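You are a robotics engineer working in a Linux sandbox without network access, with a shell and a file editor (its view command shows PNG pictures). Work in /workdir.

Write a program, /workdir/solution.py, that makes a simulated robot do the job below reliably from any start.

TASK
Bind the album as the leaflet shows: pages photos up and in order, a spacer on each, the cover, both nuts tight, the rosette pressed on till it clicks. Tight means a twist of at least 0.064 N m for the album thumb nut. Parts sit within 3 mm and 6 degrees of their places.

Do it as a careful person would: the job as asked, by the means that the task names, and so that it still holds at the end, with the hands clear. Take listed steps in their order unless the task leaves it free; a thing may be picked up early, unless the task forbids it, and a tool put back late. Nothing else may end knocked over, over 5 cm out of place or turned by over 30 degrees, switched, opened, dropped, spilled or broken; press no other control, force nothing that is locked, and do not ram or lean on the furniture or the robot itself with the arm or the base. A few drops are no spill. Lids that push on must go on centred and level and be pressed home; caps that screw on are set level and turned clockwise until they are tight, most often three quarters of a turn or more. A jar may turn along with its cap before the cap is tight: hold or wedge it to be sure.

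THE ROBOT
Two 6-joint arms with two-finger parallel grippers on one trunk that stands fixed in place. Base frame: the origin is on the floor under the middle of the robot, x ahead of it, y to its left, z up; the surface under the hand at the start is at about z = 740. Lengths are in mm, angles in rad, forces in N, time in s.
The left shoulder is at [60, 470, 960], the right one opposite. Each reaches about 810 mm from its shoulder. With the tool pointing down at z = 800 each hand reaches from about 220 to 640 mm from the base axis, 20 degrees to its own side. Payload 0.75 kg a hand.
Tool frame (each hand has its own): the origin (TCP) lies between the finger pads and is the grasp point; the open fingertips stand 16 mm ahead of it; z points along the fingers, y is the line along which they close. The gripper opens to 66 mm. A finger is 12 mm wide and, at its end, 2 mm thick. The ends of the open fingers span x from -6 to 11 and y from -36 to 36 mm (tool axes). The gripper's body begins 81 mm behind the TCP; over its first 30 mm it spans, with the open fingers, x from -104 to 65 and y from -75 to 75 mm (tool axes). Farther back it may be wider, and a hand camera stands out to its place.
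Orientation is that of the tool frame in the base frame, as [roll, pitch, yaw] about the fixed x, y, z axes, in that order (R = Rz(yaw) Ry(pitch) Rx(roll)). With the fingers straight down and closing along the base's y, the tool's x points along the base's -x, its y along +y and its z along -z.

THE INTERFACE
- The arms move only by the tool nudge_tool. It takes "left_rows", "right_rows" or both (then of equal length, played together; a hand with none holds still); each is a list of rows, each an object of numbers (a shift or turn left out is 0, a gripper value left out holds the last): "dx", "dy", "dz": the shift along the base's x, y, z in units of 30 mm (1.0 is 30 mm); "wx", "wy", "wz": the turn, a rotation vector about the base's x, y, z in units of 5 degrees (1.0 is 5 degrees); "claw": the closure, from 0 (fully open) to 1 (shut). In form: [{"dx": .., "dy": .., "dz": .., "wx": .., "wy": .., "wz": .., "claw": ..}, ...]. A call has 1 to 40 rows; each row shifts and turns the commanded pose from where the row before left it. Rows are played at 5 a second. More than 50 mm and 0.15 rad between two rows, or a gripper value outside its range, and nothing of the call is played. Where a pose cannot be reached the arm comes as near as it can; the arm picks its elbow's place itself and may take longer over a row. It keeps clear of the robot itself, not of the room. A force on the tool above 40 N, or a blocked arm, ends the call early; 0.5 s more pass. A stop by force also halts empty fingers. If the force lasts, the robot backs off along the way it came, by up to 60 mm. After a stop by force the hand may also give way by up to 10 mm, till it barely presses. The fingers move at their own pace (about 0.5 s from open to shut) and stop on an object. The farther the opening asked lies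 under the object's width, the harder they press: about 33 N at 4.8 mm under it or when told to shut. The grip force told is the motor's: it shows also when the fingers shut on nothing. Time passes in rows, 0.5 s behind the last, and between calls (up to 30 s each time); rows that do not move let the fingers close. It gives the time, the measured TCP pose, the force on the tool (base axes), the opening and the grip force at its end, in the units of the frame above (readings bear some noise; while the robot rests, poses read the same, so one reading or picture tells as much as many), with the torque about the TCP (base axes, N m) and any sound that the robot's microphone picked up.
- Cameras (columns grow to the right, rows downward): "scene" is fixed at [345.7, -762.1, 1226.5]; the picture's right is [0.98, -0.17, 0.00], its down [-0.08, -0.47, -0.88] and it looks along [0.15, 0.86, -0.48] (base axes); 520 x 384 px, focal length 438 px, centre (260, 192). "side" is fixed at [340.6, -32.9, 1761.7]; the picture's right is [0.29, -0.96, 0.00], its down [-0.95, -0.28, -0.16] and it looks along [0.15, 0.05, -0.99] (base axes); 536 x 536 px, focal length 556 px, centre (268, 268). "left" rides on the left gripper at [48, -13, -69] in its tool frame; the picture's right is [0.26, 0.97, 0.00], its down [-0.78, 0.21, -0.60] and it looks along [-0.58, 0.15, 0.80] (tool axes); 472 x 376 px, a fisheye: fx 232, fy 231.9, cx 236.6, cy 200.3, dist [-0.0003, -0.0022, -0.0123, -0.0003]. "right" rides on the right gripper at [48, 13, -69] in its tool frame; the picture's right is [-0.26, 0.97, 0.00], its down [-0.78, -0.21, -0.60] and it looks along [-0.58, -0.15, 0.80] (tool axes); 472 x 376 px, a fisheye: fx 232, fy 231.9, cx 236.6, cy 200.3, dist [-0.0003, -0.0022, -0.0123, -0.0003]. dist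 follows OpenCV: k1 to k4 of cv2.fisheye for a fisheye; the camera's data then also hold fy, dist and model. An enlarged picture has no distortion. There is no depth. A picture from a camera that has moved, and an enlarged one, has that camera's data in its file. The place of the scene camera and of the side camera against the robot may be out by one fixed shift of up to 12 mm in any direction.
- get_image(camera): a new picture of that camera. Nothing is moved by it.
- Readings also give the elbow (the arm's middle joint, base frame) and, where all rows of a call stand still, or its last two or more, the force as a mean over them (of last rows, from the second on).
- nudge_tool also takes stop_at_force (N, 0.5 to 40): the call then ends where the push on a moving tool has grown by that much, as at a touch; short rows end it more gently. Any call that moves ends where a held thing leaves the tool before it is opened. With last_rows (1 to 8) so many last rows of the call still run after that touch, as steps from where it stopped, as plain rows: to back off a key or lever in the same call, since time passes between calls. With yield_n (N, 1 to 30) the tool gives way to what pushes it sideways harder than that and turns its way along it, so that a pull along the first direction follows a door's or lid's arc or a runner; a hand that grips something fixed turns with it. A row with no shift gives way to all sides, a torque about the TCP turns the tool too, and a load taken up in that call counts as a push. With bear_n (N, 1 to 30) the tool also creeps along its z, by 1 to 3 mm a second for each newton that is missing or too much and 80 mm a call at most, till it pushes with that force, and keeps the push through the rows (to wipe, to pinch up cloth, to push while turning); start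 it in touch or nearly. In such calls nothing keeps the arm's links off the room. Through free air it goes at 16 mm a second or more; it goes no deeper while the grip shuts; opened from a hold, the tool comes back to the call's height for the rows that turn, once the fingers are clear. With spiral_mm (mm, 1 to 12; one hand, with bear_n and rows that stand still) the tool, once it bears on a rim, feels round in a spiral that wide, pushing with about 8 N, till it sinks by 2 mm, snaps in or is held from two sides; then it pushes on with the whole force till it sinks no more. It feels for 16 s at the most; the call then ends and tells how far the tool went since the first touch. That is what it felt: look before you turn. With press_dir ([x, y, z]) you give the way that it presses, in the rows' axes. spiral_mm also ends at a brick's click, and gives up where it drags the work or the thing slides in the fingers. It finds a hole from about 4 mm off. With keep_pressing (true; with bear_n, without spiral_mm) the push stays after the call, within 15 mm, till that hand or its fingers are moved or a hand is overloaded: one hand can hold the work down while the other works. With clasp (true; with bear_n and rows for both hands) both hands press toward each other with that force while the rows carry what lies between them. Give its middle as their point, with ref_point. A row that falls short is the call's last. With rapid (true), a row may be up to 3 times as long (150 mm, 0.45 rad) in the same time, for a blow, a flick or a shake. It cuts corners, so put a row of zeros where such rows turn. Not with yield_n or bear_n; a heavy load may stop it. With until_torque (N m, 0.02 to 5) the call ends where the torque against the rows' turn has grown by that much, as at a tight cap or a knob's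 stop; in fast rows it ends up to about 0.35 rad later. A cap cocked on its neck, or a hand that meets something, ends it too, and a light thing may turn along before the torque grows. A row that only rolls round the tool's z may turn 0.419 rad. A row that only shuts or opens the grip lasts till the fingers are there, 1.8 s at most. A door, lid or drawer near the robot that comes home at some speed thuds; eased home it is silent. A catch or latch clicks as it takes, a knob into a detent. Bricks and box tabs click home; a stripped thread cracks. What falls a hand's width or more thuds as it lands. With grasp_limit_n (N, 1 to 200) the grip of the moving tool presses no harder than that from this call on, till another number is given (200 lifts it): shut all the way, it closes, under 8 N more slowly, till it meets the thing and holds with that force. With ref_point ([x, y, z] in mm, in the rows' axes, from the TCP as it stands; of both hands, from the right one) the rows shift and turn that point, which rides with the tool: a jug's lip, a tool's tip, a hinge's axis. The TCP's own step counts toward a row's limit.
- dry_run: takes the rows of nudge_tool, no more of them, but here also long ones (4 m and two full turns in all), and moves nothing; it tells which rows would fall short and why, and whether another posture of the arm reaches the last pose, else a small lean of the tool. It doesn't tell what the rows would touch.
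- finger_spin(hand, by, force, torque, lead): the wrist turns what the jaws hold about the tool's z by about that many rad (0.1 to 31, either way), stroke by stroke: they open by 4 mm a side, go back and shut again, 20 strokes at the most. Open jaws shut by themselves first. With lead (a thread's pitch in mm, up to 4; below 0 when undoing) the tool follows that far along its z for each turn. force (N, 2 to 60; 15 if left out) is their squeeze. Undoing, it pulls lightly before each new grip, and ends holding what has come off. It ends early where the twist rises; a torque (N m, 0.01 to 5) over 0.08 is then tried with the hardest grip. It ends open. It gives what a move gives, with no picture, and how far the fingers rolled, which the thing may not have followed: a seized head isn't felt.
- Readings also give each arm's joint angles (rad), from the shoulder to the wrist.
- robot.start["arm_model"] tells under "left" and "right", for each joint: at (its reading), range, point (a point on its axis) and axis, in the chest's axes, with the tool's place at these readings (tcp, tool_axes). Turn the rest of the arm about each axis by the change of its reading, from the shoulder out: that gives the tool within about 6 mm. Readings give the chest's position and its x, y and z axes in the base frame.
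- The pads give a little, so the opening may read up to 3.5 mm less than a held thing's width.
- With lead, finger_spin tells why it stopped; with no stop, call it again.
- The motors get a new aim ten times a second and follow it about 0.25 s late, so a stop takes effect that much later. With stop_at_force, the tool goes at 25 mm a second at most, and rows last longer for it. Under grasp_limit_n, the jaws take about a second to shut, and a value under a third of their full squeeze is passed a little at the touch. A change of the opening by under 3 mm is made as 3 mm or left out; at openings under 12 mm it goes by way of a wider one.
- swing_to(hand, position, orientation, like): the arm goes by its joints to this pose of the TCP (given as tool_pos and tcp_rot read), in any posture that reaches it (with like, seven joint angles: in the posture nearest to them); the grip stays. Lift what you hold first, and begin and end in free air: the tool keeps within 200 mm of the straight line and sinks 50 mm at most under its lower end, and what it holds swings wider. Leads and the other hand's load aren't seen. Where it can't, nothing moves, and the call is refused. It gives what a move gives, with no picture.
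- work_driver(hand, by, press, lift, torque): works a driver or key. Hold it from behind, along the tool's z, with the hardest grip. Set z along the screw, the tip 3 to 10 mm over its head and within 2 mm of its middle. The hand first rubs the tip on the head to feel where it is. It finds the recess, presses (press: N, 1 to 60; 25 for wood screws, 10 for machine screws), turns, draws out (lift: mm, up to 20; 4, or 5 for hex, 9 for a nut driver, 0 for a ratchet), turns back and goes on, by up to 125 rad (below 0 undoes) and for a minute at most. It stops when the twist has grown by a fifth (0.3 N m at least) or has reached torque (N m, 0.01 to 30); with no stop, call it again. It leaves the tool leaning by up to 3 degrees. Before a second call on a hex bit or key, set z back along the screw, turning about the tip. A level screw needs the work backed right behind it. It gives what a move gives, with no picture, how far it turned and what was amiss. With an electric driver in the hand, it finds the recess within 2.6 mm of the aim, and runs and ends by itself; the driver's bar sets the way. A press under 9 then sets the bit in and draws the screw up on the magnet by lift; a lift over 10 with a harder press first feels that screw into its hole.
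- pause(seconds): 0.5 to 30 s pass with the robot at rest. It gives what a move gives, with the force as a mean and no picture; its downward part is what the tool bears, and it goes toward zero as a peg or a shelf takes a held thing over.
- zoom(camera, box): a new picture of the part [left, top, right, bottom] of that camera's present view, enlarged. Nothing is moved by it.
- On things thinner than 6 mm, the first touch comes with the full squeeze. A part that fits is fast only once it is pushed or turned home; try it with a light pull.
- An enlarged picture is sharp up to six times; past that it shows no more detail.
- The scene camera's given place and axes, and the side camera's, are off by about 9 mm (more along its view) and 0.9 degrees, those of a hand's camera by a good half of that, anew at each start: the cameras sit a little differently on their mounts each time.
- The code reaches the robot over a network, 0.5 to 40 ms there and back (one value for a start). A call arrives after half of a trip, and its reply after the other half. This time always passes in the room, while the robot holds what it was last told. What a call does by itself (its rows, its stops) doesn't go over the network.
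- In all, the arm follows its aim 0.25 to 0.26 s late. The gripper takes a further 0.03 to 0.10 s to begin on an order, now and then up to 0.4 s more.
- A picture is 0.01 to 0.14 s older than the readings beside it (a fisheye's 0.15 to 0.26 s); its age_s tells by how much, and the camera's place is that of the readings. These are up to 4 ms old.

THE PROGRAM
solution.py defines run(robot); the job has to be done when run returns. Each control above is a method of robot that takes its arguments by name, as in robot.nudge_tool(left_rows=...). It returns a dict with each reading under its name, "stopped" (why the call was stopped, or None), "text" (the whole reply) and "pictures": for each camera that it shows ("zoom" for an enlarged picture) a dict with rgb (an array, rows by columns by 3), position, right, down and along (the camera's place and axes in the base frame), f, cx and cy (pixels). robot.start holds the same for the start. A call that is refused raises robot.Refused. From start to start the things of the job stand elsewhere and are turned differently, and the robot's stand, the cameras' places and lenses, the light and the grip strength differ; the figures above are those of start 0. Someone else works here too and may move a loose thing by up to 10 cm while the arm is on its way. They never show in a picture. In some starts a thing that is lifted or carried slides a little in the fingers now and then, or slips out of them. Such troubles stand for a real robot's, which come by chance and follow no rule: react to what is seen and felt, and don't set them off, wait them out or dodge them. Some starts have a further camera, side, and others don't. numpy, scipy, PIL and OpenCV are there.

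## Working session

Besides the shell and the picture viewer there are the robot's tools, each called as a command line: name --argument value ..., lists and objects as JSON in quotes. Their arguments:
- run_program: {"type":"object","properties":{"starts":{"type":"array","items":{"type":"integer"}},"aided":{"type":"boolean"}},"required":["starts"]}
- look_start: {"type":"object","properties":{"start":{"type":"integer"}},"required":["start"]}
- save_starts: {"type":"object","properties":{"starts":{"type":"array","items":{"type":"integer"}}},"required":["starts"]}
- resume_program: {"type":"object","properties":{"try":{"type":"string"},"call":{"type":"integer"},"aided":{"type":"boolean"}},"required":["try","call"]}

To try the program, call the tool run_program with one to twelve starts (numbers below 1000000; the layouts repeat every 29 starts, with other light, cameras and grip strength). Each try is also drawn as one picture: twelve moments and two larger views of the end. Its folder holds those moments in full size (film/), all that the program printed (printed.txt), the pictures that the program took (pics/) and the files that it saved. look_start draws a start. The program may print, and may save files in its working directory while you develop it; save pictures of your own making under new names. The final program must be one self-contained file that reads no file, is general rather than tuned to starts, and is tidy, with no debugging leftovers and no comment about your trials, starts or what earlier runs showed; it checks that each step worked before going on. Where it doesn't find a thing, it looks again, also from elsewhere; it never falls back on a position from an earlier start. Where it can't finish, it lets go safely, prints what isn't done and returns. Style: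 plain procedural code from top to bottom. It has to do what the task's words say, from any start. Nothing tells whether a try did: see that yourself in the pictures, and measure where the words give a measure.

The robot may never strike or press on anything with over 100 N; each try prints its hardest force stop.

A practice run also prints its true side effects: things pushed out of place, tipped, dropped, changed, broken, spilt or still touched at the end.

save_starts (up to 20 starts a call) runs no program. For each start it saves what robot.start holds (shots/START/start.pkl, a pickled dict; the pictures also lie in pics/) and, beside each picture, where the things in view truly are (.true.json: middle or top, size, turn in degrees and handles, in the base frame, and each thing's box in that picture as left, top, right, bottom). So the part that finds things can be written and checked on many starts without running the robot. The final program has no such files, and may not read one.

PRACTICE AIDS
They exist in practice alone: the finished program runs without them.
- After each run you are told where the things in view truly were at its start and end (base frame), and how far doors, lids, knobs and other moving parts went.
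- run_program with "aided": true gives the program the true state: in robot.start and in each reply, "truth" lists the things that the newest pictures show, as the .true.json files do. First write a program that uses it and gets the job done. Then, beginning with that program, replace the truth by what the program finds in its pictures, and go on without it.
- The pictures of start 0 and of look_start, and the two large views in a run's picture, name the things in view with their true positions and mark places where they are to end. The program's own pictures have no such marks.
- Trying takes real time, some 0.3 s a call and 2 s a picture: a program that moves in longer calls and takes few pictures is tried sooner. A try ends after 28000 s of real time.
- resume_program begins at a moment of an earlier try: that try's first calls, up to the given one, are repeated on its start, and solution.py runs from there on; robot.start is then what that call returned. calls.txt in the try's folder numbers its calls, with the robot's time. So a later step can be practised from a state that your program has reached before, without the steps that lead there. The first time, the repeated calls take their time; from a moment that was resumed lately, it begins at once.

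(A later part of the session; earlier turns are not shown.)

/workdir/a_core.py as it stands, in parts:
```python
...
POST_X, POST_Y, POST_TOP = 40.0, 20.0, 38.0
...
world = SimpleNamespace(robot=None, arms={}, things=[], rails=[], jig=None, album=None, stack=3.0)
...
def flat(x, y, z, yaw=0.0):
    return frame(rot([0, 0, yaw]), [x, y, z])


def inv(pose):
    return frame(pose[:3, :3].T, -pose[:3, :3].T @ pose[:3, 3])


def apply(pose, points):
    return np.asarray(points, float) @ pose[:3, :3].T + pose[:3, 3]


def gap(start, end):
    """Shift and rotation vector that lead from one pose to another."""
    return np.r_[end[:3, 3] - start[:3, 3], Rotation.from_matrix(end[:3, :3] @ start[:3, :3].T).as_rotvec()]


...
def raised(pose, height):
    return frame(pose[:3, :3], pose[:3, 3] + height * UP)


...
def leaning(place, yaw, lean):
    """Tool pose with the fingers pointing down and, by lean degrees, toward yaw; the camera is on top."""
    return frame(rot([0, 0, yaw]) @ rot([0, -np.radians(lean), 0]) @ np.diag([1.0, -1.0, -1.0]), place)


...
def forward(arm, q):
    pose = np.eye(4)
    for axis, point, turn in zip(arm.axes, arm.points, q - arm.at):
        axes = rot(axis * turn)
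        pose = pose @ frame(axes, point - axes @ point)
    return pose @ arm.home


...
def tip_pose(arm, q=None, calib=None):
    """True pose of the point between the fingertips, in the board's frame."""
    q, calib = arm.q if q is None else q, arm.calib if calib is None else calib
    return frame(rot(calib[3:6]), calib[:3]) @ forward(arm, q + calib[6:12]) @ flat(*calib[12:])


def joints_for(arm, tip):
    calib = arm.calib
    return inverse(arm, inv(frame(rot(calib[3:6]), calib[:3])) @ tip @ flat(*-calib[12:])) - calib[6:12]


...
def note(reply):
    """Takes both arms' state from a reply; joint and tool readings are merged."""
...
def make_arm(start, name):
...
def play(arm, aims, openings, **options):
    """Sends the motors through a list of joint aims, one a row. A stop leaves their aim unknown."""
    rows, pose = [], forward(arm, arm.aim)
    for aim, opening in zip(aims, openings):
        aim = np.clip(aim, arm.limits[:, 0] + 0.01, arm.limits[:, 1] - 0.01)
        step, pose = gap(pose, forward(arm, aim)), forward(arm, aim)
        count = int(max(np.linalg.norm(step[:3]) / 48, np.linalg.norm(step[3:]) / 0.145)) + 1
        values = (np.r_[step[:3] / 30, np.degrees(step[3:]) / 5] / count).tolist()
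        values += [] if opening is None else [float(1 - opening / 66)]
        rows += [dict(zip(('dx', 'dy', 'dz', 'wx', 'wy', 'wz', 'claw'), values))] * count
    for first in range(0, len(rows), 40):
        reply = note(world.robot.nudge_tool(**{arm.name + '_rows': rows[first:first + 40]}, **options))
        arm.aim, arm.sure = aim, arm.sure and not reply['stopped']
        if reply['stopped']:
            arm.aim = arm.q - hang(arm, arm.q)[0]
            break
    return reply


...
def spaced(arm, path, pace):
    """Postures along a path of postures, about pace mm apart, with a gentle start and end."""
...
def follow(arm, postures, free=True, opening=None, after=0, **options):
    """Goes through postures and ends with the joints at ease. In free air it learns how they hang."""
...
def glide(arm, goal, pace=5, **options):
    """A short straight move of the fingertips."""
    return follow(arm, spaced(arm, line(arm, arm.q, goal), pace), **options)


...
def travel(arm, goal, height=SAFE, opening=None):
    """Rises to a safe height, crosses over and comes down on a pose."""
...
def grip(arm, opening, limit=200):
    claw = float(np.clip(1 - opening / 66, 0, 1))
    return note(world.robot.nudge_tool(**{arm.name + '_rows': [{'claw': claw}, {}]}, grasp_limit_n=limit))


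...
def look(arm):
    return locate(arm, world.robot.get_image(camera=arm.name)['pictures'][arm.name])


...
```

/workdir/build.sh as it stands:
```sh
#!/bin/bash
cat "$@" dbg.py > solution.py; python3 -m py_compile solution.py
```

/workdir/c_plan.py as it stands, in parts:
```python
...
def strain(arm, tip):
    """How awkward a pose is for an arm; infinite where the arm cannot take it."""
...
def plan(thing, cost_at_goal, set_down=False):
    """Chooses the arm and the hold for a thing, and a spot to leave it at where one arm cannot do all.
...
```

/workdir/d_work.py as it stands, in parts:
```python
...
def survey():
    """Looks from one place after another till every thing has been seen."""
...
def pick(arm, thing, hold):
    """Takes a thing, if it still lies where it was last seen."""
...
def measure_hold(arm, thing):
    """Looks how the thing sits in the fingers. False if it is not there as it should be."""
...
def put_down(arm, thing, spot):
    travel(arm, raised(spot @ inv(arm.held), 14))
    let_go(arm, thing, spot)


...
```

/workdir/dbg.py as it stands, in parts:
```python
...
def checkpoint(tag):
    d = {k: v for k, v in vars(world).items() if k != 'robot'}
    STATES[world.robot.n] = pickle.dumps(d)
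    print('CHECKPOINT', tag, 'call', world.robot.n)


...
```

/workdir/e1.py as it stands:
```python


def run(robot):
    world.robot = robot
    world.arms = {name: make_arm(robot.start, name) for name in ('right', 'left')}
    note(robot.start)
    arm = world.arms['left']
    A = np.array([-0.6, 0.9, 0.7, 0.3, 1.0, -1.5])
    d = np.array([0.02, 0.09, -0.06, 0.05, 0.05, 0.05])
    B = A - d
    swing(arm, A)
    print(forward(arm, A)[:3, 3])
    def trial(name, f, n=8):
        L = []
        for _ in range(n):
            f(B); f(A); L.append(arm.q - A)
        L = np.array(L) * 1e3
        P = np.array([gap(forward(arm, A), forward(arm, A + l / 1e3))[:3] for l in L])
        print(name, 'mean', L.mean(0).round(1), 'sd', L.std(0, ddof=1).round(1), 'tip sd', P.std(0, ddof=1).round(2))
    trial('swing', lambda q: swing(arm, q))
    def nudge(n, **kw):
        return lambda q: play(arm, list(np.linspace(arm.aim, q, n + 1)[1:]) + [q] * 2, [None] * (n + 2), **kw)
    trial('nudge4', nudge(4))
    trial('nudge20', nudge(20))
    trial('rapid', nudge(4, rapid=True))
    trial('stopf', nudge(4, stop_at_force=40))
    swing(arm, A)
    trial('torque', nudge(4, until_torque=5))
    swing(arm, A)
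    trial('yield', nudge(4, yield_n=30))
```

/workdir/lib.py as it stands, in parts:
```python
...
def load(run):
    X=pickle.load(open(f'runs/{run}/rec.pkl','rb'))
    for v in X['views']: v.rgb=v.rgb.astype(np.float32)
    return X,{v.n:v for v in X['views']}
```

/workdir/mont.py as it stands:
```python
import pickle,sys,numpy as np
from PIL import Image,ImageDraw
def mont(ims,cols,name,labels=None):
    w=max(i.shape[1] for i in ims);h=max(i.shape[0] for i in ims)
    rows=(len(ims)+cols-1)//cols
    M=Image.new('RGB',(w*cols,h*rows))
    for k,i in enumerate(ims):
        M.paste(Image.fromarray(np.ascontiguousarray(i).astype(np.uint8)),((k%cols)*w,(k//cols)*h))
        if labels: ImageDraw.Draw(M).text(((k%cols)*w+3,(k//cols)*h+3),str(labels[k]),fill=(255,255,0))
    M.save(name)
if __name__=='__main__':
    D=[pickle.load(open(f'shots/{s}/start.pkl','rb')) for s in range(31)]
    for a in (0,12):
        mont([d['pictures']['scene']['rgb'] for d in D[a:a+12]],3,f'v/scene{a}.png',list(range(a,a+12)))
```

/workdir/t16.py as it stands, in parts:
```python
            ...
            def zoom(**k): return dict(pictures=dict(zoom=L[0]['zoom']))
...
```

run_program --starts '[1]'

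```text
start 1: the program ran to its end; ended at 257 s after 115 calls; force stops 1, the hardest at 103 N; side effects: none; picture: runs/019_start1/film.png
truly, at the start (base frame, mm): red album page middle [635.0, 295.0, 755.0], turned -90.0 degrees; spacer strip middle [480.0, -100.0, 754.0], turned -90.0 degrees; cream album page middle [480.0, 205.0, 755.0], turned -90.0 degrees; spacer strip middle [480.0, -148.0, 754.0], turned -90.0 degrees; green album page middle [480.0, 385.0, 755.0], turned -90.0 degrees; spacer strip middle [480.0, -196.0, 754.0], turned -90.0 degrees; pink album page middle [635.0, 205.0, 755.0], turned -90.0 degrees; spacer strip middle [480.0, -244.0, 754.0], turned -90.0 degrees; blue album page middle [480.0, 295.0, 755.0], turned -90.0 degrees; spacer strip middle [480.0, -292.0, 754.0], turned -90.0 degrees; album front cover middle [635.0, -105.0, 757.0], turned -90.0 degrees; album thumb nut middle [445.0, -41.0, 752.0], turned -41.0 degrees; album thumb nut middle [428.0, -348.0, 746.0], turned -21.0 degrees; red rosette middle [690.0, -222.0, 752.0], turned -56.0 degrees; album back cover middle [505.0, 50.0, 765.0], turned -90.0 degrees; brown project board middle [560.0, 50.0, 746.0], turned -90.0 degrees
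truly, at the end (base frame, mm): red album page middle [635.0, 295.0, 755.0], turned -90.0 degrees; spacer strip middle [480.0, -100.0, 754.0], turned -90.0 degrees; cream album page middle [480.0, 205.0, 755.0], turned -90.0 degrees; spacer strip middle [480.0, -148.0, 754.0], turned -90.0 degrees; green album page middle [480.0, 385.0, 755.0], turned -90.0 degrees; spacer strip middle [480.0, -196.0, 754.0], turned -90.0 degrees; pink album page middle [635.0, 205.0, 755.0], turned -90.0 degrees; spacer strip middle [480.0, -244.0, 754.0], turned -90.0 degrees; blue album page middle [480.0, 295.0, 755.0], turned -90.0 degrees; spacer strip middle [480.0, -292.0, 754.0], turned -90.0 degrees; album front cover middle [635.0, -105.0, 757.0], turned -90.0 degrees; album thumb nut middle [445.0, -41.0, 752.0], turned -41.0 degrees; album thumb nut middle [428.0, -348.0, 746.0], turned -21.0 degrees; red rosette middle [690.0, -222.0, 752.0], turned -56.0 degrees; album back cover middle [505.0, 50.0, 765.0], turned -90.0 degrees; brown project board middle [560.0, 50.0, 746.0], turned -90.0 degrees
10 swing_to] stops so far: 10, the hardest at 103 N | stopped (left hand): the arm was blocked (hand on something outside); the commanded pose is now the measured one
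   [call 11 swing_to] stops so far: 11, the hardest at 103 N | stopped (left hand): the arm was blocked (hand on something outside); the commanded pose is now the measured one
   [call 12 swing_to] stops so far: 12, the hardest at 103 N | stopped (left hand): the arm was blocked (hand on something outside); the commanded pose is now the measured one
   [call 13 swing_to] stops so far: 13, the hardest at 103 N | stopped (left hand): the arm was blocked (hand on something outside); the commanded pose is now the measured one
   [call 14 swing_to] stops so far: 14, the hardest at 103 N | stopped (left hand): the arm was blocked (hand on something outside); the commanded pose is now the measured one
   [call 15 swing_to] stops so far: 15, the hardest at 103 N | stopped (left hand): the arm was blocked (hand on something outside); the commanded pose is now the measured one
   [call 16 swing_to] stops so far: 16, the hardest at 103 N | stopped (left hand): the arm was blocked (hand on something outside); the commanded pose is now the measured one
   [call 17 swing_to] stops so far: 17, the hardest at 103 N | stopped (left hand): the arm was blocked (hand on something outside); the commanded pose is now the measured one
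swing mean [172.9 -12.5  13.2  15.5   2.7 -71.4] sd [0.6 4.1 3.5 2.  5.9 6.7] tip sd [0.94 0.54 3.08]
nudge4 mean [173.7 -31.6  26.6  13.5 -10.  -75.7] sd [ 0.8  6.6 11.9  2.4  8.2  3.2] tip sd [0.67 0.71 0.99]
nudge20 mean [173.9 -29.3  20.9  13.3  -9.  -74.6] sd [0.6 6.1 9.5 3.6 4.5 3. ] tip sd [0.77 0.66 1.75]
rapid mean [173.2 -32.1  26.   16.9  -9.1 -77.9] sd [1.5 3.9 6.2 1.5 4.3 2.8] tip sd [0.5  1.02 1.08]
stopf mean [174.4 -30.5  22.7  11.2  -7.9 -74.2] sd [ 0.6  7.3 11.   5.1  5.6  4.4] tip sd [1.   0.73 1.48]
   [call 82 swing_to] stops so far: 18, the hardest at 103 N | stopped (left hand): the arm was blocked (hand on something outside); the commanded pose is now the measured one
torque mean [173.7 -27.8  14.5  18.   -4.2 -77.3] sd [1.1 3.8 5.9 4.  3.8 4. ] tip sd [0.65 0.59 1.  ]
   [call 99 swing_to] stops so far: 19, the hardest at 103 N | stopped (left hand): the arm was blocked (hand on something outside); the commanded pose is now the measured one
yield mean [173.3 -21.6   2.1  19.6   3.5 -78.7] sd [0.5 2.  3.9 1.3 3.2 2.7] tip sd [0.26 0.29 0.32]
calls 115 real 135
```

```bash
cd /workdir && python3 - <<'E'
from lib import *
d=pickle.load(open('shots/1/start.pkl','rb'))
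world.arms={n:make_arm(d,n) for n in('right','left')};note(d)
arm=world.arms['left']
for A in ([0.6,0.9,0.7,0.3,1.0,-1.5],[0.6,0.95,0.7,0.3,1.0,-1.5]):
    print(forward(arm,np.array(A))[:3])
E
sed -i 's/A = np.array(\[-0.6, 0.9/A = np.array([0.6, 0.9/; s/    trial(.nudge20., nudge(20))//; s/    trial(.rapid., nudge(4, rapid=True))//; s/    trial(.stopf., nudge(4, stop_at_force=40))//; s/n=8/n=12/' e1.py; sed -i "s/    trial('torque', nudge(4, until_torque=5))//" e1.py; cat >> e1.py <<'E'
    print((arm.q - A) * 1e3)
    trial('nudge4', nudge(4))
E
./build.sh a_core.py b_see.py e1.py
```

```text
[[  0.47   0.83   0.29 589.  ]
 [  0.82  -0.29  -0.5   47.77]
 [ -0.33   0.47  -0.82 927.5 ]]
[[  0.46   0.85   0.25 586.97]
 [  0.83  -0.31  -0.47  49.17]
 [ -0.33   0.43  -0.84 893.8 ]]
```

run_program --starts '[1]'

```text
start 1: the program ran to its end; ended at 147 s after 99 calls; force stops 0; side effects: none; picture: runs/020_start1/film.png
truly, at the start (base frame, mm): red album page middle [635.0, 295.0, 755.0], turned -90.0 degrees; spacer strip middle [480.0, -100.0, 754.0], turned -90.0 degrees; cream album page middle [480.0, 205.0, 755.0], turned -90.0 degrees; spacer strip middle [480.0, -148.0, 754.0], turned -90.0 degrees; green album page middle [480.0, 385.0, 755.0], turned -90.0 degrees; spacer strip middle [480.0, -196.0, 754.0], turned -90.0 degrees; pink album page middle [635.0, 205.0, 755.0], turned -90.0 degrees; spacer strip middle [480.0, -244.0, 754.0], turned -90.0 degrees; blue album page middle [480.0, 295.0, 755.0], turned -90.0 degrees; spacer strip middle [480.0, -292.0, 754.0], turned -90.0 degrees; album front cover middle [635.0, -105.0, 757.0], turned -90.0 degrees; album thumb nut middle [445.0, -41.0, 752.0], turned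 -41.0 degrees; album thumb nut middle [428.0, -348.0, 746.0], turned -21.0 degrees; red rosette middle [690.0, -222.0, 752.0], turned -56.0 degrees; album back cover middle [505.0, 50.0, 765.0], turned -90.0 degrees; brown project board middle [560.0, 50.0, 746.0], turned -90.0 degrees
truly, at the end (base frame, mm): red album page middle [635.0, 295.0, 755.0], turned -90.0 degrees; spacer strip middle [480.0, -100.0, 754.0], turned -90.0 degrees; cream album page middle [480.0, 205.0, 755.0], turned -90.0 degrees; spacer strip middle [480.0, -148.0, 754.0], turned -90.0 degrees; green album page middle [480.0, 385.0, 755.0], turned -90.0 degrees; spacer strip middle [480.0, -196.0, 754.0], turned -90.0 degrees; pink album page middle [635.0, 205.0, 755.0], turned -90.0 degrees; spacer strip middle [480.0, -244.0, 754.0], turned -90.0 degrees; blue album page middle [480.0, 295.0, 755.0], turned -90.0 degrees; spacer strip middle [480.0, -292.0, 754.0], turned -90.0 degrees; album front cover middle [635.0, -105.0, 757.0], turned -90.0 degrees; album thumb nut middle [445.0, -41.0, 752.0], turned -41.0 degrees; album thumb nut middle [428.0, -348.0, 746.0], turned -21.0 degrees; red rosette middle [690.0, -222.0, 752.0], turned -56.0 degrees; brown project board middle [560.0, 50.0, 746.0], turned -90.0 degrees; album back cover middle [505.0, 50.0, 765.0], turned -90.0 degrees
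[589.    47.77 927.5 ]
swing mean [ 0.   5.9 19.  -6.6 -3.9 -3. ] sd [0.7 1.9 4.6 2.9 3.7 3.7] tip sd [0.15 0.24 0.28]
nudge4 mean [-2.7  5.1 19.2 -3.5 -4.3 -5.4] sd [ 1.4  7.  12.6  2.5  6.3  3.1] tip sd [1.02 0.82 0.91]
yield mean [-2.6  7.6 15.2 -3.4 -2.6 -4.7] sd [0.9 2.4 4.9 2.5 4.3 1.9] tip sd [0.32 0.29 0.33]
[-1.61  8.35 14.18 -2.96 -1.98 -0.81]
nudge4 mean [-2.3  5.3 19.9 -4.2 -4.5 -4.4] sd [ 1.7  7.1 12.7  2.5  5.9  3.8] tip sd [0.71 1.16 0.78]
calls 99 real 73
```

```bash
cd /workdir && python3 - <<'E'
s=open('a_core.py').read()
s=s.replace("""rows[first:first + 40]}, **options))""","""rows[first:first + 40]}, yield_n=30, **options))""")
open('a_core.py','w').write(s)
E
./build.sh a_core.py b_see.py c_plan.py d_work.py
```

```text
(no output)
```

run_program --starts '[1,5]'

```text
start 1: the program ran to its end; ended at 485 s after 211 calls; force stops 0; side effects: none; picture: runs/021_start1/film.png
truly, at the start (base frame, mm): red album page middle [635.0, 295.0, 755.0], turned -90.0 degrees; spacer strip middle [480.0, -100.0, 754.0], turned -90.0 degrees; cream album page middle [480.0, 205.0, 755.0], turned -90.0 degrees; spacer strip middle [480.0, -148.0, 754.0], turned -90.0 degrees; green album page middle [480.0, 385.0, 755.0], turned -90.0 degrees; spacer strip middle [480.0, -196.0, 754.0], turned -90.0 degrees; pink album page middle [635.0, 205.0, 755.0], turned -90.0 degrees; spacer strip middle [480.0, -244.0, 754.0], turned -90.0 degrees; blue album page middle [480.0, 295.0, 755.0], turned -90.0 degrees; spacer strip middle [480.0, -292.0, 754.0], turned -90.0 degrees; album front cover middle [635.0, -105.0, 757.0], turned -90.0 degrees; album thumb nut middle [445.0, -41.0, 752.0], turned -41.0 degrees; album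 thumb nut middle [428.0, -348.0, 746.0], turned -21.0 degrees; red rosette middle [690.0, -222.0, 752.0], turned -56.0 degrees; album back cover middle [505.0, 50.0, 765.0], turned -90.0 degrees; brown project board middle [560.0, 50.0, 746.0], turned -90.0 degrees
truly, at the end (base frame, mm): red album page middle [505.0, 50.0, 751.0], turned -90.0 degrees; spacer strip middle [505.0, 70.0, 752.0], turned -90.0 degrees; cream album page middle [505.0, 49.0, 756.0], turned -90.0 degrees; spacer strip middle [505.0, 70.0, 757.0], turned -89.0 degrees; green album page middle [505.0, 49.0, 761.0], turned -90.0 degrees; spacer strip middle [505.0, 70.0, 762.0], turned -90.0 degrees; pink album page middle [635.0, 205.0, 755.0], turned -90.0 degrees; spacer strip middle [480.0, -244.0, 754.0], turned -90.0 degrees; blue album page middle [480.0, 295.0, 755.0], turned -90.0 degrees; spacer strip middle [480.0, -292.0, 754.0], turned -90.0 degrees; album front cover middle [635.0, -105.0, 757.0], turned -90.0 degrees; album thumb nut middle [445.0, -41.0, 752.0], turned -40.0 degrees; album thumb nut middle [428.0, -348.0, 746.0], turned -21.0 degrees; red rosette middle [690.0, -222.0, 752.0], turned -56.0 degrees; album back cover middle [505.0, 50.0, 765.0], turned -90.0 degrees; brown project board middle [560.0, 50.0, 746.0], turned -90.0 degrees
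, 20.6]]
  seated 0.93 [ 0.1  0.5  0.1  0.6  8.4 10.6]
CHECKPOINT stack_up spacer call 153
  plan green page 0.6 left (39, 0, 0) -0.0 None
  sight green page 0.91 1.0 [ 0.3  0.3 -0.4 -1.8  0.1  4.8]
  pick green page [-0.2  0.2 -0.9  7.5 21.9  6.7] [-0.3  0.1 -1.   7.7 22.   5.7] 55.4
  hold 0.99 [ 0.2  0.2  0.1 10.4 23.3  1.8] 55.4
  above [[-0.4, 0.5, 5.9], [-0.4, -0.6, 6.6]]
  above [[-0.4, 0.4, 6.1], [-0.4, -0.7, 6.7]]
  above [[-0.5, 0.7, 6.1], [-0.5, -0.4, 6.7]]
  above [[-0.7, 0.8, 5.5], [-0.7, -0.2, 6.1]]
  above [[-0.7, 0.7, 5.6], [-0.7, -0.2, 6.2]]
  hold 0.96 [-0.  -0.1 -0.1  0.7 -1.1 -0. ] 55.4
  in [[-0.0, 0.3, -3.5], [-0.0, -0.6, -3.6]]
  release [ 0.6 -1.  10.4  1.4 -6.9  0.5]
  posts 0.54 0.5 [[40.6, 20.0], [-44.0, 22.2]]
  seated 0.98 [-0.5 -0.3  0.2  5.1  2.7 -5.4]
CHECKPOINT stack_up green page call 172
  plan spacer 6.6 right (31, -12, 0) 0.0 (array([-125.,  -57.,    0.]), np.float64(0.0))
  sight spacer 0.84 0.99 [ 0.1  0.2  0.4  3.   6.3 -1.2]
  pick spacer [-0.2 -0.3  0.2  3.2  2.   0.3] [-0.1 -0.1  0.1  3.9  1.1  1. ] 14.8
  release [-0.2 -0.5  4.3 -1.5 -1.  -2.9]
  plan spacer 0.3 left (31, -12, 0) 0.0 None
  sight spacer 0.85 0.99 [-1.6 -0.2 -0.4  8.2 -8.8 -5.5]
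  pick spacer [ 0.6 -1.  -0.4 -1.  -1.1  1.8] [ 0.6 -0.6 -1.2  0.4 -2.5 -2.3] 14.8
  hold 0.85 [ 0.5  0.1 -0.1 -0.5 -5.4 -3.4] 14.8
  above [[0.4, 0.6, 8.6], [0.4, 0.7, 8.2]]
  above [[0.2, -0.6, 8.2], [0.2, -0.4, 7.8]]
  hold 0.94 [-0.1 -0.   0.5 -1.3  6.   1.6] 14.8
  in [[0.3, 0.6, -4.2], [0.3, 0.6, -4.2]]
  release [-0.   0.3  1.9 -4.2 -3.5 -1.3]
  posts 0.93 0.62 [[40.6, 20.2], [-40.0, 20.0]]
  seated 0.83 [-3.   0.   1.6 -3.2  2.   5.4]
  pat [ -0.2  -0.6   1.1 -18.3 -14.4 -13.8]
  posts 0.91 0.62 [[40.4, 20.2], [-40.2, 20.4]]
  seated 0.84 [-3.3 -0.   1.4 -1.9 -8.3  7.8]
  pat [  0.3  -1.    1.1 -14.4 -14.1 -14.1]
  posts 0.93 0.63 [[40.4, 20.2], [-40.2, 20.0]]
  seated 0.7 [-3.4  0.6  0.2 -0.1  3.3  8.5]
  pat [ -0.4  -1.    1.4  -8.7  -8.3 -12.8]
Traceback (most recent call last):
  File "solution.py", line 1132, in run
    _run(p)
    ~~~~^^^
  File "solution.py", line 1072, in run
    assemble()
    ~~~~~~~~^^
  File "solution.py", line 1067, in assemble
    stack_up(thing)
    ~~~~~~~~^^^^^^^
  File "solution.py", line 1106, in g
    r = f(*a, **kw); checkpoint(name + ' ' + getattr(a[0], 'name', '') if a and name != 'prepare' else name); return r
  File "solution.py", line 1028, in stack_up
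    raise Trouble('seat')
<run_path>.Trouble: seat

calls 211 real 459

start 5: the program ran to its end; ended at 544 s after 236 calls; force stops 0; side effects: none; picture: runs/021_start5/film.png
truly, at the start (base frame, mm): red album page middle [685.0, 245.0, 755.0], turned -90.0 degrees; spacer strip middle [530.0, -150.0, 754.0], turned -90.0 degrees; cream album page middle [530.0, 155.0, 755.0], turned -90.0 degrees; spacer strip middle [530.0, -198.0, 754.0], turned -90.0 degrees; green album page middle [530.0, 335.0, 755.0], turned -90.0 degrees; spacer strip middle [530.0, -246.0, 754.0], turned -90.0 degrees; pink album page middle [685.0, 155.0, 755.0], turned -90.0 degrees; spacer strip middle [530.0, -294.0, 754.0], turned -90.0 degrees; blue album page middle [530.0, 245.0, 755.0], turned -90.0 degrees; spacer strip middle [530.0, -342.0, 754.0], turned -90.0 degrees; album front cover middle [685.0, -155.0, 757.0], turned -90.0 degrees; album thumb nut middle [499.0, -111.0, 752.0], turned -113.0 degrees; album thumb nut middle [388.0, -344.0, 746.0], turned -33.0 degrees; red rosette middle [659.0, -328.0, 752.0], turned -145.0 degrees; album back cover middle [555.0, 0.0, 765.0], turned -90.0 degrees; brown project board middle [610.0, 0.0, 746.0], turned -90.0 degrees
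truly, at the end (base frame, mm): red album page middle [554.0, -1.0, 751.0], turned -90.0 degrees; spacer strip middle [554.0, 19.0, 752.0], turned -90.0 degrees; cream album page middle [555.0, -1.0, 756.0], turned -89.0 degrees; spacer strip middle [554.0, 19.0, 757.0], turned -89.0 degrees; green album page middle [554.0, -1.0, 761.0], turned -90.0 degrees; spacer strip middle [554.0, 19.0, 762.0], turned -89.0 degrees; pink album page middle [554.0, -1.0, 766.0], turned -90.0 degrees; spacer strip middle [554.0, 19.0, 767.0], turned -90.0 degrees; blue album page middle [554.0, -1.0, 771.0], turned -90.0 degrees; spacer strip middle [554.0, 19.0, 772.0], turned -90.0 degrees; album front cover middle [554.0, 0.0, 778.0], turned -90.0 degrees; album thumb nut middle [499.0, -111.0, 752.0], turned -113.0 degrees; album thumb nut middle [388.0, -344.0, 746.0], turned -33.0 degrees; red rosette middle [659.0, -328.0, 752.0], turned -145.0 degrees; album back cover middle [555.0, -1.0, 765.0], turned -90.0 degrees; brown project board middle [610.0, 0.0, 746.0], turned -90.0 degrees
0 None
  sight spacer 0.49 0.99 [-0.6  1.4  1.5  7.8  1.9 -2.6]
  pick spacer [ -0.8  -0.1  -1.1 -10.2  13.8  -2.4] [ -1.4  -0.6  -1.5 -12.6  16.8  -3.3] 14.8
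  hold 0.73 [ 1.2 -0.1 -0.5 -0.  -4.4 -4.9] 14.8
  above [[0.1, -0.7, 5.6], [0.1, -0.4, 6.0]]
  hold 0.82 [-0.1 -0.   0.1 -0.2 52.9 -1.1] 14.8
  in [[0.2, -0.6, -8.4], [0.3, -0.4, -4.1]]
  release [  0.3  -0.8   1.7 -17.   10.3 -14.3]
  posts 0.89 0.59 [[39.8, 20.0], [-41.0, 20.8]]
  seated 0.9 [ -0.6  -0.6   0.6  -0.5 -10.7   5.6]
CHECKPOINT stack_up spacer call 187
  plan blue page 2.0 left (36, -24, 0) -0.0 None
  sight blue page 0.92 1.0 [ 1.   0.1 -1.  -1.9  1.5  1.1]
  pick blue page [0.3 0.3 0.1 7.1 7.4 3. ] [-1.   1.6 -1.4 10.6 16.3  4.1] 55.4
  hold 0.96 [ 0.7  0.3 -0.1  4.9 12.8 10.3] 55.4
  above [[0.6, 0.5, 7.7], [0.6, -0.4, 8.0]]
  above [[-0.9, 0.7, 4.0], [-0.9, -0.0, 4.9]]
  above [[0.2, 0.2, 6.3], [0.2, -0.3, 6.6]]
  hold 0.96 [-0.1  0.   0.2  4.1 -0.4 -0. ] 55.4
  in [[0.3, 0.9, -4.2], [0.3, 0.4, -4.1]]
  release [-0.4 -0.4  3.4 11.2  8.1  5.8]
  posts 0.76 0.92 [[38.8, 20.0], [-39.6, 19.4]]
  seated 0.93 [-0.2 -0.7 -0.  -3.6  2.1  6.2]
CHECKPOINT stack_up blue page call 204
  plan spacer 5.6 right (39, -34, 0) 0.0 None
  sight spacer 0.8 1.0 [-0.6  1.8  1.7 -0.9  2.  -6.3]
  pick spacer [-0.1  0.7 -0.5 -1.  13.1 -4.2] [-0.4  0.2 -0.5 -5.1 12.  -3. ] 14.8
  hold 1.0 [ 0.9  0.2 -0.1  1.5  3.8  1.9] 14.8
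  above [[-0.2, -0.7, 2.2], [-0.2, -0.4, 2.8]]
  above [[-0.5, -0.9, 2.4], [-0.5, -0.7, 3.1]]
  above [[-0.2, -0.5, 2.7], [-0.2, -0.1, 3.3]]
  hold 0.78 [  0.3   0.5  -0.7   3.  -20.8   5.2] 14.8
  in [[-0.4, -0.0, -7.9], [-0.4, 0.0, -8.9]]
  release [-0.4 -0.1  3.9  0.8 -3.  -1.5]
  posts 0.88 0.64 [[39.8, 19.8], [-41.4, 20.4]]
  seated 0.9 [-0.9 -1.   0.8 -3.2 11.7  4.6]
CHECKPOINT stack_up spacer call 221
  plan front cover 2.2 right (36, -24, 0) 0.0 None
  sight front cover 0.88 1.0 [21.9  0.4  1.1  1.2  3.8 -5.6]
  pick front cover [ 0.2  0.6  2.2  2.8 -5.1  1.3] [-0.1  1.4  1.5  6.7 -5.2  5. ] 57.3
  hold 1.0 [ 0.9  0.4  1.1  6.7 -5.8 10.3] 57.3
  above [[0.5, -1.3, 4.7], [0.5, -1.6, 4.6]]
  above [[0.6, -0.2, 6.3], [0.6, -0.3, 6.3]]
  hold 0.97 [-0.1  0.1  0.2 -5.4 -1.1 -1.8] 57.3
  in [[-1.1, -1.0, -7.3], [-1.1, -1.1, -7.0]]
  release [-0.6  0.1  3.6  0.3  1.5  1.4]
  locate right 538 0.92 0.11 [-1.7 -2.  -9.  -8.7 10.8 -0.7]
  posts 0.94 0.72 [[39.6, 19.8], [-40.0, 20.2]]
  seated 0.97 [-0.3  0.  -0.2  8.3  7.   4. ]
CHECKPOINT stack_up front cover call 236
calls 236 real 540
```

```bash
cd /workdir && cat > e2.py <<'E'


def stroke_range(arm, centre, lean):
    """The longest clockwise run of yaws through which a hand can turn round a place."""
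    best, run = [], []
    for yaw in np.radians(np.arange(150, -151, -3)):
        run = run + [yaw] if strain(arm, leaning(centre, yaw, lean)) < 7 else []
        best = max(best, run, key=len)
    return best


def truth(tag, zoom=None):
    r = world.robot.zoom(camera='scene', box=zoom or [290, 110, 420, 206])
    print(tag, [(t.get('middle'), t.get('turn'), t.get('turned')) for t in r.get('truth', []) if 'nut' in str(t.get('name'))] or r.get('truth'))


def nut_test():
    for arm in world.arms.values():
        for side in (1, -1):
            c = apply(world.album, [side * POST_X, POST_Y, 40])
            print(arm.name, side, [(lean, len(r) * 3, np.degrees(r[:1]).round().tolist()) for lean in (0, 10, 18, 25, 31, 36, 39, 42, 44) for r in [stroke_range(arm, c, lean)]])
    thing = world.things[12]
    side = 1
    def cost(arm, hold):
        r = stroke_range(arm, apply(world.album, [side * POST_X, POST_Y, 44]), hold[0])
        return 8 / len(r) if len(r) > 3 else np.inf
    for _ in range(4):
        survey()
        arm, hold, thing.pose, spot = plan(thing, cost)
        if not pick(arm, thing, hold):
            continue
        if spot is not None:
            put_down(arm, thing, spot)
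            continue
        break
    yaws = stroke_range(arm, apply(world.album, [side * POST_X, POST_Y, 44]), hold[0])
    goal = flat(*apply(world.album, [side * POST_X, POST_Y, POST_TOP]), yaws[0])
    travel(arm, raised(goal, 14) @ inv(arm.held))
    measure_hold(arm, thing)
    world.robot.zoom(camera=arm.name, box=[170, 110, 310, 222])
    for slack in (0.5, 0.5, 0.6, 0.8):
        glide(arm, raised(goal, 5) @ inv(arm.held), 3)
        miss = gap(goal, tip_pose(arm) @ arm.held)
        print('above', (miss * K).round(1))
        if np.linalg.norm(miss[:2]) < slack:
            break
    truth('above')
    world.exp = (arm.name, hold, yaws, goal)
    checkpoint('above')
    glide(arm, raised(goal, -8) @ inv(arm.held), 3, free=False)
    measure_hold(arm, thing)
    print('in', (gap(goal, tip_pose(arm) @ arm.held) * K).round(1))
    truth('in')
    checkpoint('in')


RESUME = ('021_start5', 236, 'nut_test')
E
./build.sh a_core.py b_see.py c_plan.py d_work.py e2.py; cat shots/5/pics/000_scene.true.json | head -c 900
```

```text
{"time_s": 0.0, "things": [{"name": "red album page", "centre": [685.0, 245.0, 755.0], "size": [56.0, 120.0, 5.0], "yaw": -90.0, "tilt": 0, "foot_top_z": [753.0, 758.0], "box": [195, 156, 250, 171]}, {"name": "spacer strip", "centre": [530.0, -150.0, 754.0], "size": [16.0, 120.0, 3.0], "yaw": -90.0, "tilt": 0, "foot_top_z": [753.0, 756.0], "box": [239, 229, 305, 254]}, {"name": "cream album page", "centre": [530.0, 155.0, 755.0], "size": [56.0, 120.0, 5.0], "yaw": -90.0, "tilt": 0, "foot_top_z": [753.0, 758.0], "box": [150, 178, 214, 198]}, {"name": "spacer strip", "centre": [530.0, -198.0, 754.0], "size": [16.0, 120.0, 3.0], "yaw": -90.0, "tilt": 0, "foot_top_z": [753.0, 756.0], "box": [258, 240, 325, 267]}, {"name": "green album page", "centre":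 [530.0, 335.0, 755.0], "size": [56.0, 120.0, 5.0], "yaw": -90.0, "tilt": 0, "foot_top_z": [753.0, 758.0], "box": [116, 158, 174, 174]}, {"name
```

resume_program --try "021_start5" --call 236 --aided true

```text
start 5: the program ran to its end; ended at 613 s after 26 calls; force stops 0; side effects: alb nut1 is still touched; picture: runs/022_start5/film.png
truly, at the start (base frame, mm): red album page middle [685.0, 245.0, 755.0], turned -90.0 degrees; spacer strip middle [530.0, -150.0, 754.0], turned -90.0 degrees; cream album page middle [530.0, 155.0, 755.0], turned -90.0 degrees; spacer strip middle [530.0, -198.0, 754.0], turned -90.0 degrees; green album page middle [530.0, 335.0, 755.0], turned -90.0 degrees; spacer strip middle [530.0, -246.0, 754.0], turned -90.0 degrees; pink album page middle [685.0, 155.0, 755.0], turned -90.0 degrees; spacer strip middle [530.0, -294.0, 754.0], turned -90.0 degrees; blue album page middle [530.0, 245.0, 755.0], turned -90.0 degrees; spacer strip middle [530.0, -342.0, 754.0], turned -90.0 degrees; album front cover middle [685.0, -155.0, 757.0], turned -90.0 degrees; album thumb nut middle [499.0, -111.0, 752.0], turned -113.0 degrees; album thumb nut middle [388.0, -344.0, 746.0], turned -33.0 degrees; red rosette middle [659.0, -328.0, 752.0], turned -145.0 degrees; album back cover middle [555.0, 0.0, 765.0], turned -90.0 degrees; brown project board middle [610.0, 0.0, 746.0], turned -90.0 degrees
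truly, at the end (base frame, mm): red album page middle [556.0, 0.0, 752.0], turned -90.0 degrees; spacer strip middle [556.0, 20.0, 752.0], turned -90.0 degrees; cream album page middle [556.0, 0.0, 756.0], turned -90.0 degrees; spacer strip middle [556.0, 20.0, 757.0], turned -90.0 degrees; green album page middle [556.0, 1.0, 761.0], turned -90.0 degrees; spacer strip middle [556.0, 21.0, 762.0], turned -90.0 degrees; pink album page middle [556.0, 1.0, 766.0], turned -90.0 degrees; spacer strip middle [556.0, 21.0, 767.0], turned -90.0 degrees; blue album page middle [556.0, 1.0, 771.0], turned -90.0 degrees; spacer strip middle [556.0, 21.0, 772.0], turned -90.0 degrees; album front cover middle [556.0, 0.0, 779.0], turned -89.0 degrees; album thumb nut middle [499.0, -111.0, 752.0], turned -113.0 degrees; album thumb nut middle [596.0, 21.0, 788.0], turned 5.0 degrees; red rosette middle [659.0, -328.0, 752.0], turned -145.0 degrees; album back cover middle [556.0, 1.0, 765.0], turned -90.0 degrees; brown project board middle [610.0, 0.0, 746.0], turned -90.0 degrees
right 1 [(0, 0, []), (10, 0, []), (18, 0, []), (25, 0, []), (31, 0, []), (36, 9, [36.0]), (39, 21, [39.0]), (42, 24, [39.0]), (44, 27, [72.0])]
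right -1 [(0, 0, []), (10, 0, []), (18, 12, [39.0]), (25, 39, [42.0]), (31, 45, [42.0]), (36, 51, [42.0]), (39, 54, [45.0]), (42, 54, [45.0]), (44, 57, [45.0])]
left 1 [(0, 0, []), (10, 0, []), (18, 0, []), (25, 0, []), (31, 24, [-12.0]), (36, 33, [-3.0]), (39, 36, [0.0]), (42, 42, [3.0]), (44, 42, [3.0])]
left -1 [(0, 0, []), (10, 24, [-12.0]), (18, 51, [12.0]), (25, 57, [18.0]), (31, 63, [21.0]), (36, 63, [21.0]), (39, 66, [-48.0]), (42, 66, [21.0]), (44, 66, [21.0])]
  plan nut 0.9 left (36, 0, 0) -15.0 None
  MOVED nut
  found nut 0.52 0 [-157.4   92.     0. ] 0.0
  locate right 514 0.88 0.15 [ 1.6  0.8  7.5 12.  -9.3  1.2]
  found nut 0.71 1.0 [-223.  -336.4    0.7] 0.0
  plan nut 1.7 right (39, 0, 0) 0.0 None
  sight nut 0.88 1.0 [ 1.3 -7.7 -0.9 -4.7  1.6 -0. ]
  pick nut [-0.8  0.  -0.9  1.4 -5.1  4.7] [-1.2 -0.4 -1.   4.9 -5.5 -1.4] 17.2
  hold 1.0 [ 0.1  0.2 -0.6  0.3  1.8 -0. ] 17.2
above [  0.4  -2.2   2.9 -16.5  11.   -3. ]
above [ -0.1  -1.6   3.3 -14.   13.8  -2.4]
above [  0.2  -1.7   3.3 -13.4  13.   -2.6]
above [  0.9  -1.1   5.3 -12.5   9.1  -2. ]
above [(None, None, None), (None, None, None)]
CHECKPOINT above call 259
  hold 1.0 [ 0.8 -0.  -0.5  0.9  1.4 -0. ] 17.6
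in [ 0.6  1.7 -2.6 -6.4 10.7 -1.8]
in [(None, None, None), (None, None, None)]
CHECKPOINT in call 262
calls 262 real 75
```

```bash
cd /workdir && grep found runs/021_start5/printed.txt; grep found runs/021_start1/printed.txt; ls runs/022_start5/pics; cat > t18.py <<'E'
from lib import *
X,V=load('022_start5')
ims=[r['pictures']['zoom']['rgb'] for k,kw,r in X['rec'] if k=='zoom']
print([i.shape for i in ims])
for k,kw,r in X['rec'][-8:]:
    print(k,[t for t in r.get('truth',[]) if 'nut' in t['name']])
mont(ims+[V[max(V)].picture['rgb']],2,'v/a.png')
E
python3 t18.py
```

```text
  found cream page 0.5 1.0 [-81.9 156.    9.4] -0.0
  found green page 0.92 1.0 [-80.4 335.    7. ] -0.0
  found blue page 0.94 1.0 [-81.  245.    8.5] -0.0
  found back cover 0.82 0.93 [-55.3   4.2   2.6] -0.0
  found nut 0.6 0 [ 61.1 235.4   0. ] 0.0
  found nut 0.58 0.62 [-31.6 136.3   1.5] -0.0
  found nut 0.5 0.62 [-133.5  176.4   -0.1] 0.0
  found nut 0.47 0.67 [-30.9 176.5   0.7] 0.0
  found nut 0.47 0.54 [-62.9 135.3   0.3] 0.0
  found rosette 0.46 0.83 [ 22.9 232.3   1.5] 0.0
  found red page 0.88 1.0 [ 74.5 245.    7.2] -0.0
  found cream page 0.63 1.0 [-79.8 155.7   8.5] -0.0
  found pink page 0.74 1.0 [ 74.  155.6   8.6] -0.0
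  found spacer 0.85 0.98 [ -79.6 -246.5    6.2] 0.0
  found spacer 0.84 0.98 [ -79.7 -198.3    6.1] 0.0
  found spacer 0.81 0.99 [ -79.8 -150.1    6.2] 0.0
  found spacer 0.75 0.98 [ -79.3 -295.3    5.6] 0.0
  found spacer 0.68 1.0 [ -79.3 -343.8    5.4] 0.0
  found nut 0.89 1.0 [-110.4 -111.    -1.2] -0.0
  found rosette 0.53 0.56 [  29.2 -139.9   -0.2] -0.0
  found front cover 0.65 0.65 [  53.1 -155.2    5.9] 0.0
  found rosette 0.49 0.98 [  48.6 -328.1    1. ] 0.0
  found rosette 0.72 1.0 [  48.6 -327.6    1.7] 0.0
  found red page 0.57 1.0 [ 73.8 244.9   7.3] -0.0
  found cream page 0.69 1.0 [-81.3 155.9  10.1] -0.0
  found green page 0.9 1.0 [-80.3 334.9   7.6] -0.0
  found pink page 0.68 1.0 [ 72.5 155.4   8.7] -0.0
  found blue page 0.93 1.0 [-80.7 245.    8.7] -0.0
  found back cover 0.87 0.89 [-55.3   3.4   2.8] -0.0
  found nut 0.87 1.0 [-115.3  -91.2    0.4] -0.0
  found spacer 0.86 1.0 [ -79.6 -342.8    6. ] 1.0
  found spacer 0.85 0.98 [ -79.8 -294.4    6.3] 0.0
  found spacer 0.83 0.99 [ -80.  -246.1    6.6] 0.0
  found spacer 0.82 0.98 [ -80.1 -149.9    6.9] -0.0
  found spacer 0.78 0.98 [ -80.  -197.9    6.8] 0.0
  found front cover 0.6 0.5 [  34.4 -155.2    5.8] 1.0
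  found nut 0.72 0 [-157.1 -375.7    0. ] 0.0
  found nut 0.51 0 [-115.1 -375.7    0. ] 0.0
  found nut 0.48 1.0 [-133.8 -390.9   -0.9] 0.0
  found rosette 0.52 0.56 [  28.7 -139.7   -0. ] -0.0
  found front cover 0.64 0.6 [  51.8 -155.4    6.1] 0.0
  found nut 0.85 1.0 [-135.2 -395.9    1.3] 0.0
  found rosette 0.52 0.56 [  31.  -134.5   -0.2] 0.0
  found front cover 0.84 0.99 [  74.9 -156.3    7.7] 1.0
  found rosette 0.61 1.0 [ 130.2 -271.4    0.6] -0.0
278_right.json
278_right.png
282_left.json
282_left.png
284_left.json
284_left.png
286_left.json
286_left.png
289_right.json
289_right.png
292_right.json
292_right.png
297_right.json
297_right.png
298_zoom.json
298_zoom.png
303_zoom.json
303_zoom.png
305_right.json
305_right.png
306_zoom.json
306_zoom.png
[(472, 472, 3), (384, 520, 3), (384, 520, 3)]
nudge_tool [{'name': 'album thumb nut', 'centre': [499.0, -111.0, 752.0], 'size': [18.0, 18.0, 12.0], 'yaw': -113.0, 'tilt': 0, 'foot_top_z': [746.0, 757.0]}, {'name': 'album thumb nut', 'centre': [595.0, 18.0, 791.0], 'size': [18.0, 18.0, 12.0], 'yaw': 6.0, 'tilt': 0, 'foot_top_z': [785.0, 797.0]}]
nudge_tool [{'name': 'album thumb nut', 'centre': [499.0, -111.0, 752.0], 'size': [18.0, 18.0, 12.0], 'yaw': -113.0, 'tilt': 0, 'foot_top_z': [746.0, 757.0]}, {'name': 'album thumb nut', 'centre': [594.0, 18.0, 791.0], 'size': [18.0, 18.0, 12.0], 'yaw': 6.0, 'tilt': 0, 'foot_top_z': [785.0, 797.0]}]
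nudge_tool [{'name': 'album thumb nut', 'centre': [499.0, -111.0, 752.0], 'size': [18.0, 18.0, 12.0], 'yaw': -113.0, 'tilt': 0, 'foot_top_z': [746.0, 757.0]}, {'name': 'album thumb nut', 'centre': [594.0, 18.0, 792.0], 'size': [18.0, 18.0, 12.0], 'yaw': 6.0, 'tilt': 0, 'foot_top_z': [786.0, 797.0]}]
nudge_tool [{'name': 'album thumb nut', 'centre': [499.0, -111.0, 752.0], 'size': [18.0, 18.0, 12.0], 'yaw': -113.0, 'tilt': 0, 'foot_top_z': [746.0, 757.0]}, {'name': 'album thumb nut', 'centre': [595.0, 19.0, 794.0], 'size': [18.0, 18.0, 12.0], 'yaw': 6.0, 'tilt': 0, 'foot_top_z': [788.0, 799.0]}]
zoom [{'name': 'album thumb nut', 'centre': [499.0, -111.0, 752.0], 'size': [18.0, 18.0, 12.0], 'yaw': -113.0, 'tilt': 0, 'foot_top_z': [746.0, 757.0]}, {'name': 'album thumb nut', 'centre': [595.0, 19.0, 794.0], 'size': [18.0, 18.0, 12.0], 'yaw': 6.0, 'tilt': 0, 'foot_top_z': [788.0, 799.0]}]
nudge_tool [{'name': 'album thumb nut', 'centre': [499.0, -111.0, 752.0], 'size': [18.0, 18.0, 12.0], 'yaw': -113.0, 'tilt': 0, 'foot_top_z': [746.0, 757.0]}, {'name': 'album thumb nut', 'centre': [595.0, 21.0, 788.0], 'size': [18.0, 18.0, 12.0], 'yaw': 5.0, 'tilt': 0, 'foot_top_z': [783.0, 794.0]}]
get_image [{'name': 'album thumb nut', 'centre': [499.0, -111.0, 752.0], 'size': [18.0, 18.0, 12.0], 'yaw': -113.0, 'tilt': 0, 'foot_top_z': [746.0, 757.0]}, {'name': 'album thumb nut', 'centre': [595.0, 21.0, 788.0], 'size': [18.0, 18.0, 12.0], 'yaw': 5.0, 'tilt': 0, 'foot_top_z': [782.0, 794.0]}]
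zoom [{'name': 'album thumb nut', 'centre': [499.0, -111.0, 752.0], 'size': [18.0, 18.0, 12.0], 'yaw': -113.0, 'tilt': 0, 'foot_top_z': [746.0, 757.0]}, {'name': 'album thumb nut', 'centre': [596.0, 21.0, 788.0], 'size': [18.0, 18.0, 12.0], 'yaw': 5.0, 'tilt': 1, 'foot_top_z': [782.0, 794.0]}]
```

View /workdir/v/a.png

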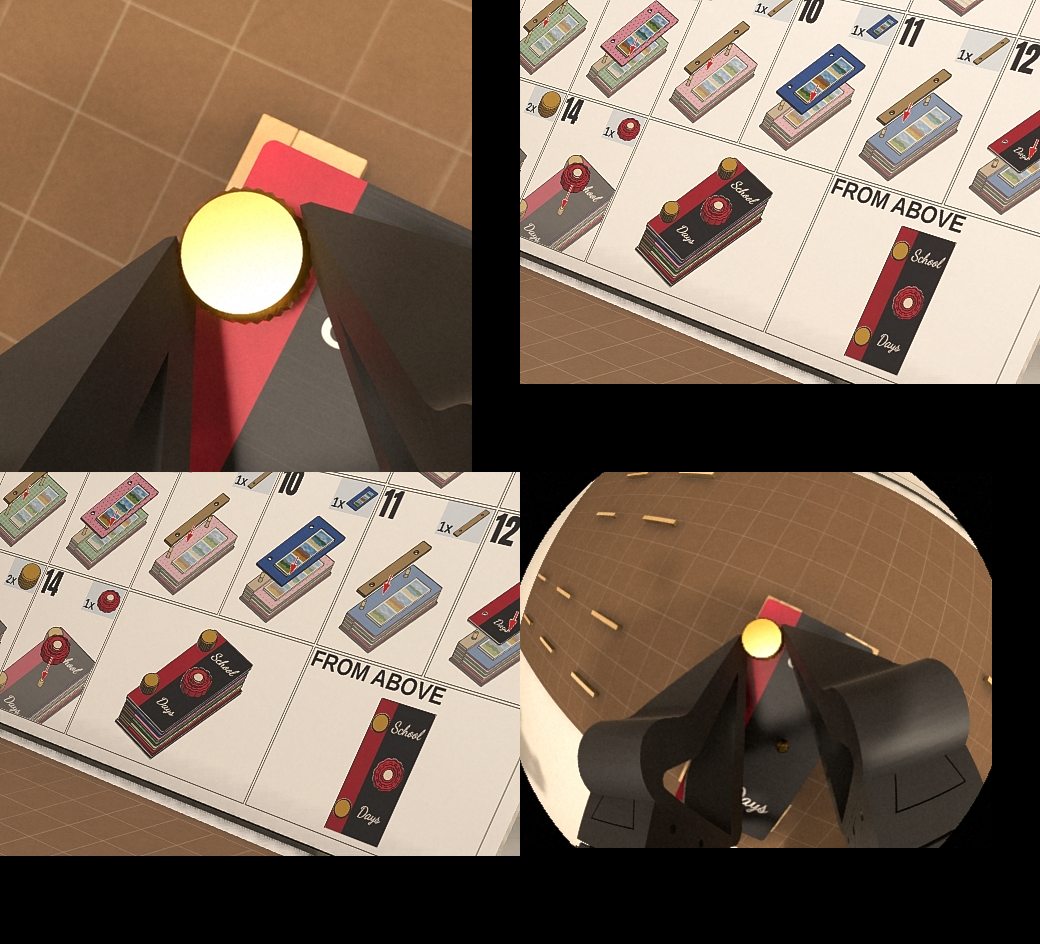

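```bash
cd /workdir && python3 - <<'E'
s=open('e2.py').read()
s=s[:s.index("RESUME")]+'''
def nut(r):
    t = [t for t in r.get('truth', []) if 'nut' in t['name'] and t['centre'][2] > 770]
    c = [t for t in r.get('truth', []) if 'back cover' in t['name'] or 'front cover' in t['name']]
    return [(t['centre'], t['yaw'], t['tilt']) for t in t + c]


def nut_test2():
    name, hold, yaws, goal = world.exp
    arm = world.arms[name]
    lean = hold[0]
    centre = (tip_pose(arm) @ arm.held)[:3, 3]
    print(centre, goal[:3, 3], np.degrees(yaws[[0, -1]] if hasattr(yaws, 'shape') else [yaws[0], yaws[-1]]))
    r = follow(arm, spaced(arm, [arm.q] + [joints_for(arm, flat(*goal[:2, 3], 34, yaw) @ inv(arm.held)) for yaw in yaws[1:]], 30), free=False)
    print('turned', nut(r), r[name + '_torque'])
    r = grip(arm, 27)
    print('open', nut(r))
    arm.held = None
    arm = world.arms[name]
    lean = 44
    yaws = stroke_range(arm, np.r_[goal[:2, 3], 38], lean)
    for k in range(24):
        postures = [joints_for(arm, flat(*goal[:2, 3], 38, yaw) @ leaning([2, 0, 0], 0, lean)) for yaw in yaws]
        follow(arm, spaced(arm, [arm.q] + postures[::-1], 30))
        if k % 6 == 0:
            look(arm)
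        e0 = gap(tip_pose(arm, postures[0]), tip_pose(arm))
        r0 = grip(arm, 0, 7)
        r = follow(arm, spaced(arm, postures, 30), free=False)
        e1 = gap(tip_pose(arm, postures[-1]), tip_pose(arm))
        print(k, (e0 * K).round(0), (e1 * K).round(0), r[name + '_opening'], r[name + '_grasp_force'], r[name + '_torque'][2], nut(r))
        grip(arm, 27)
    checkpoint('strokes')


RESUME = ('022_start5', 262, 'nut_test2')
'''
open('e2.py','w').write(s)
E
./build.sh a_core.py b_see.py c_plan.py d_work.py e2.py; tail -5 runs/022_start5/calls.txt
```

```text
258 609.5 s nudge_tool
259 609.5 s zoom
260 612.3 s nudge_tool
261 612.3 s get_image
262 612.5 s zoom
```

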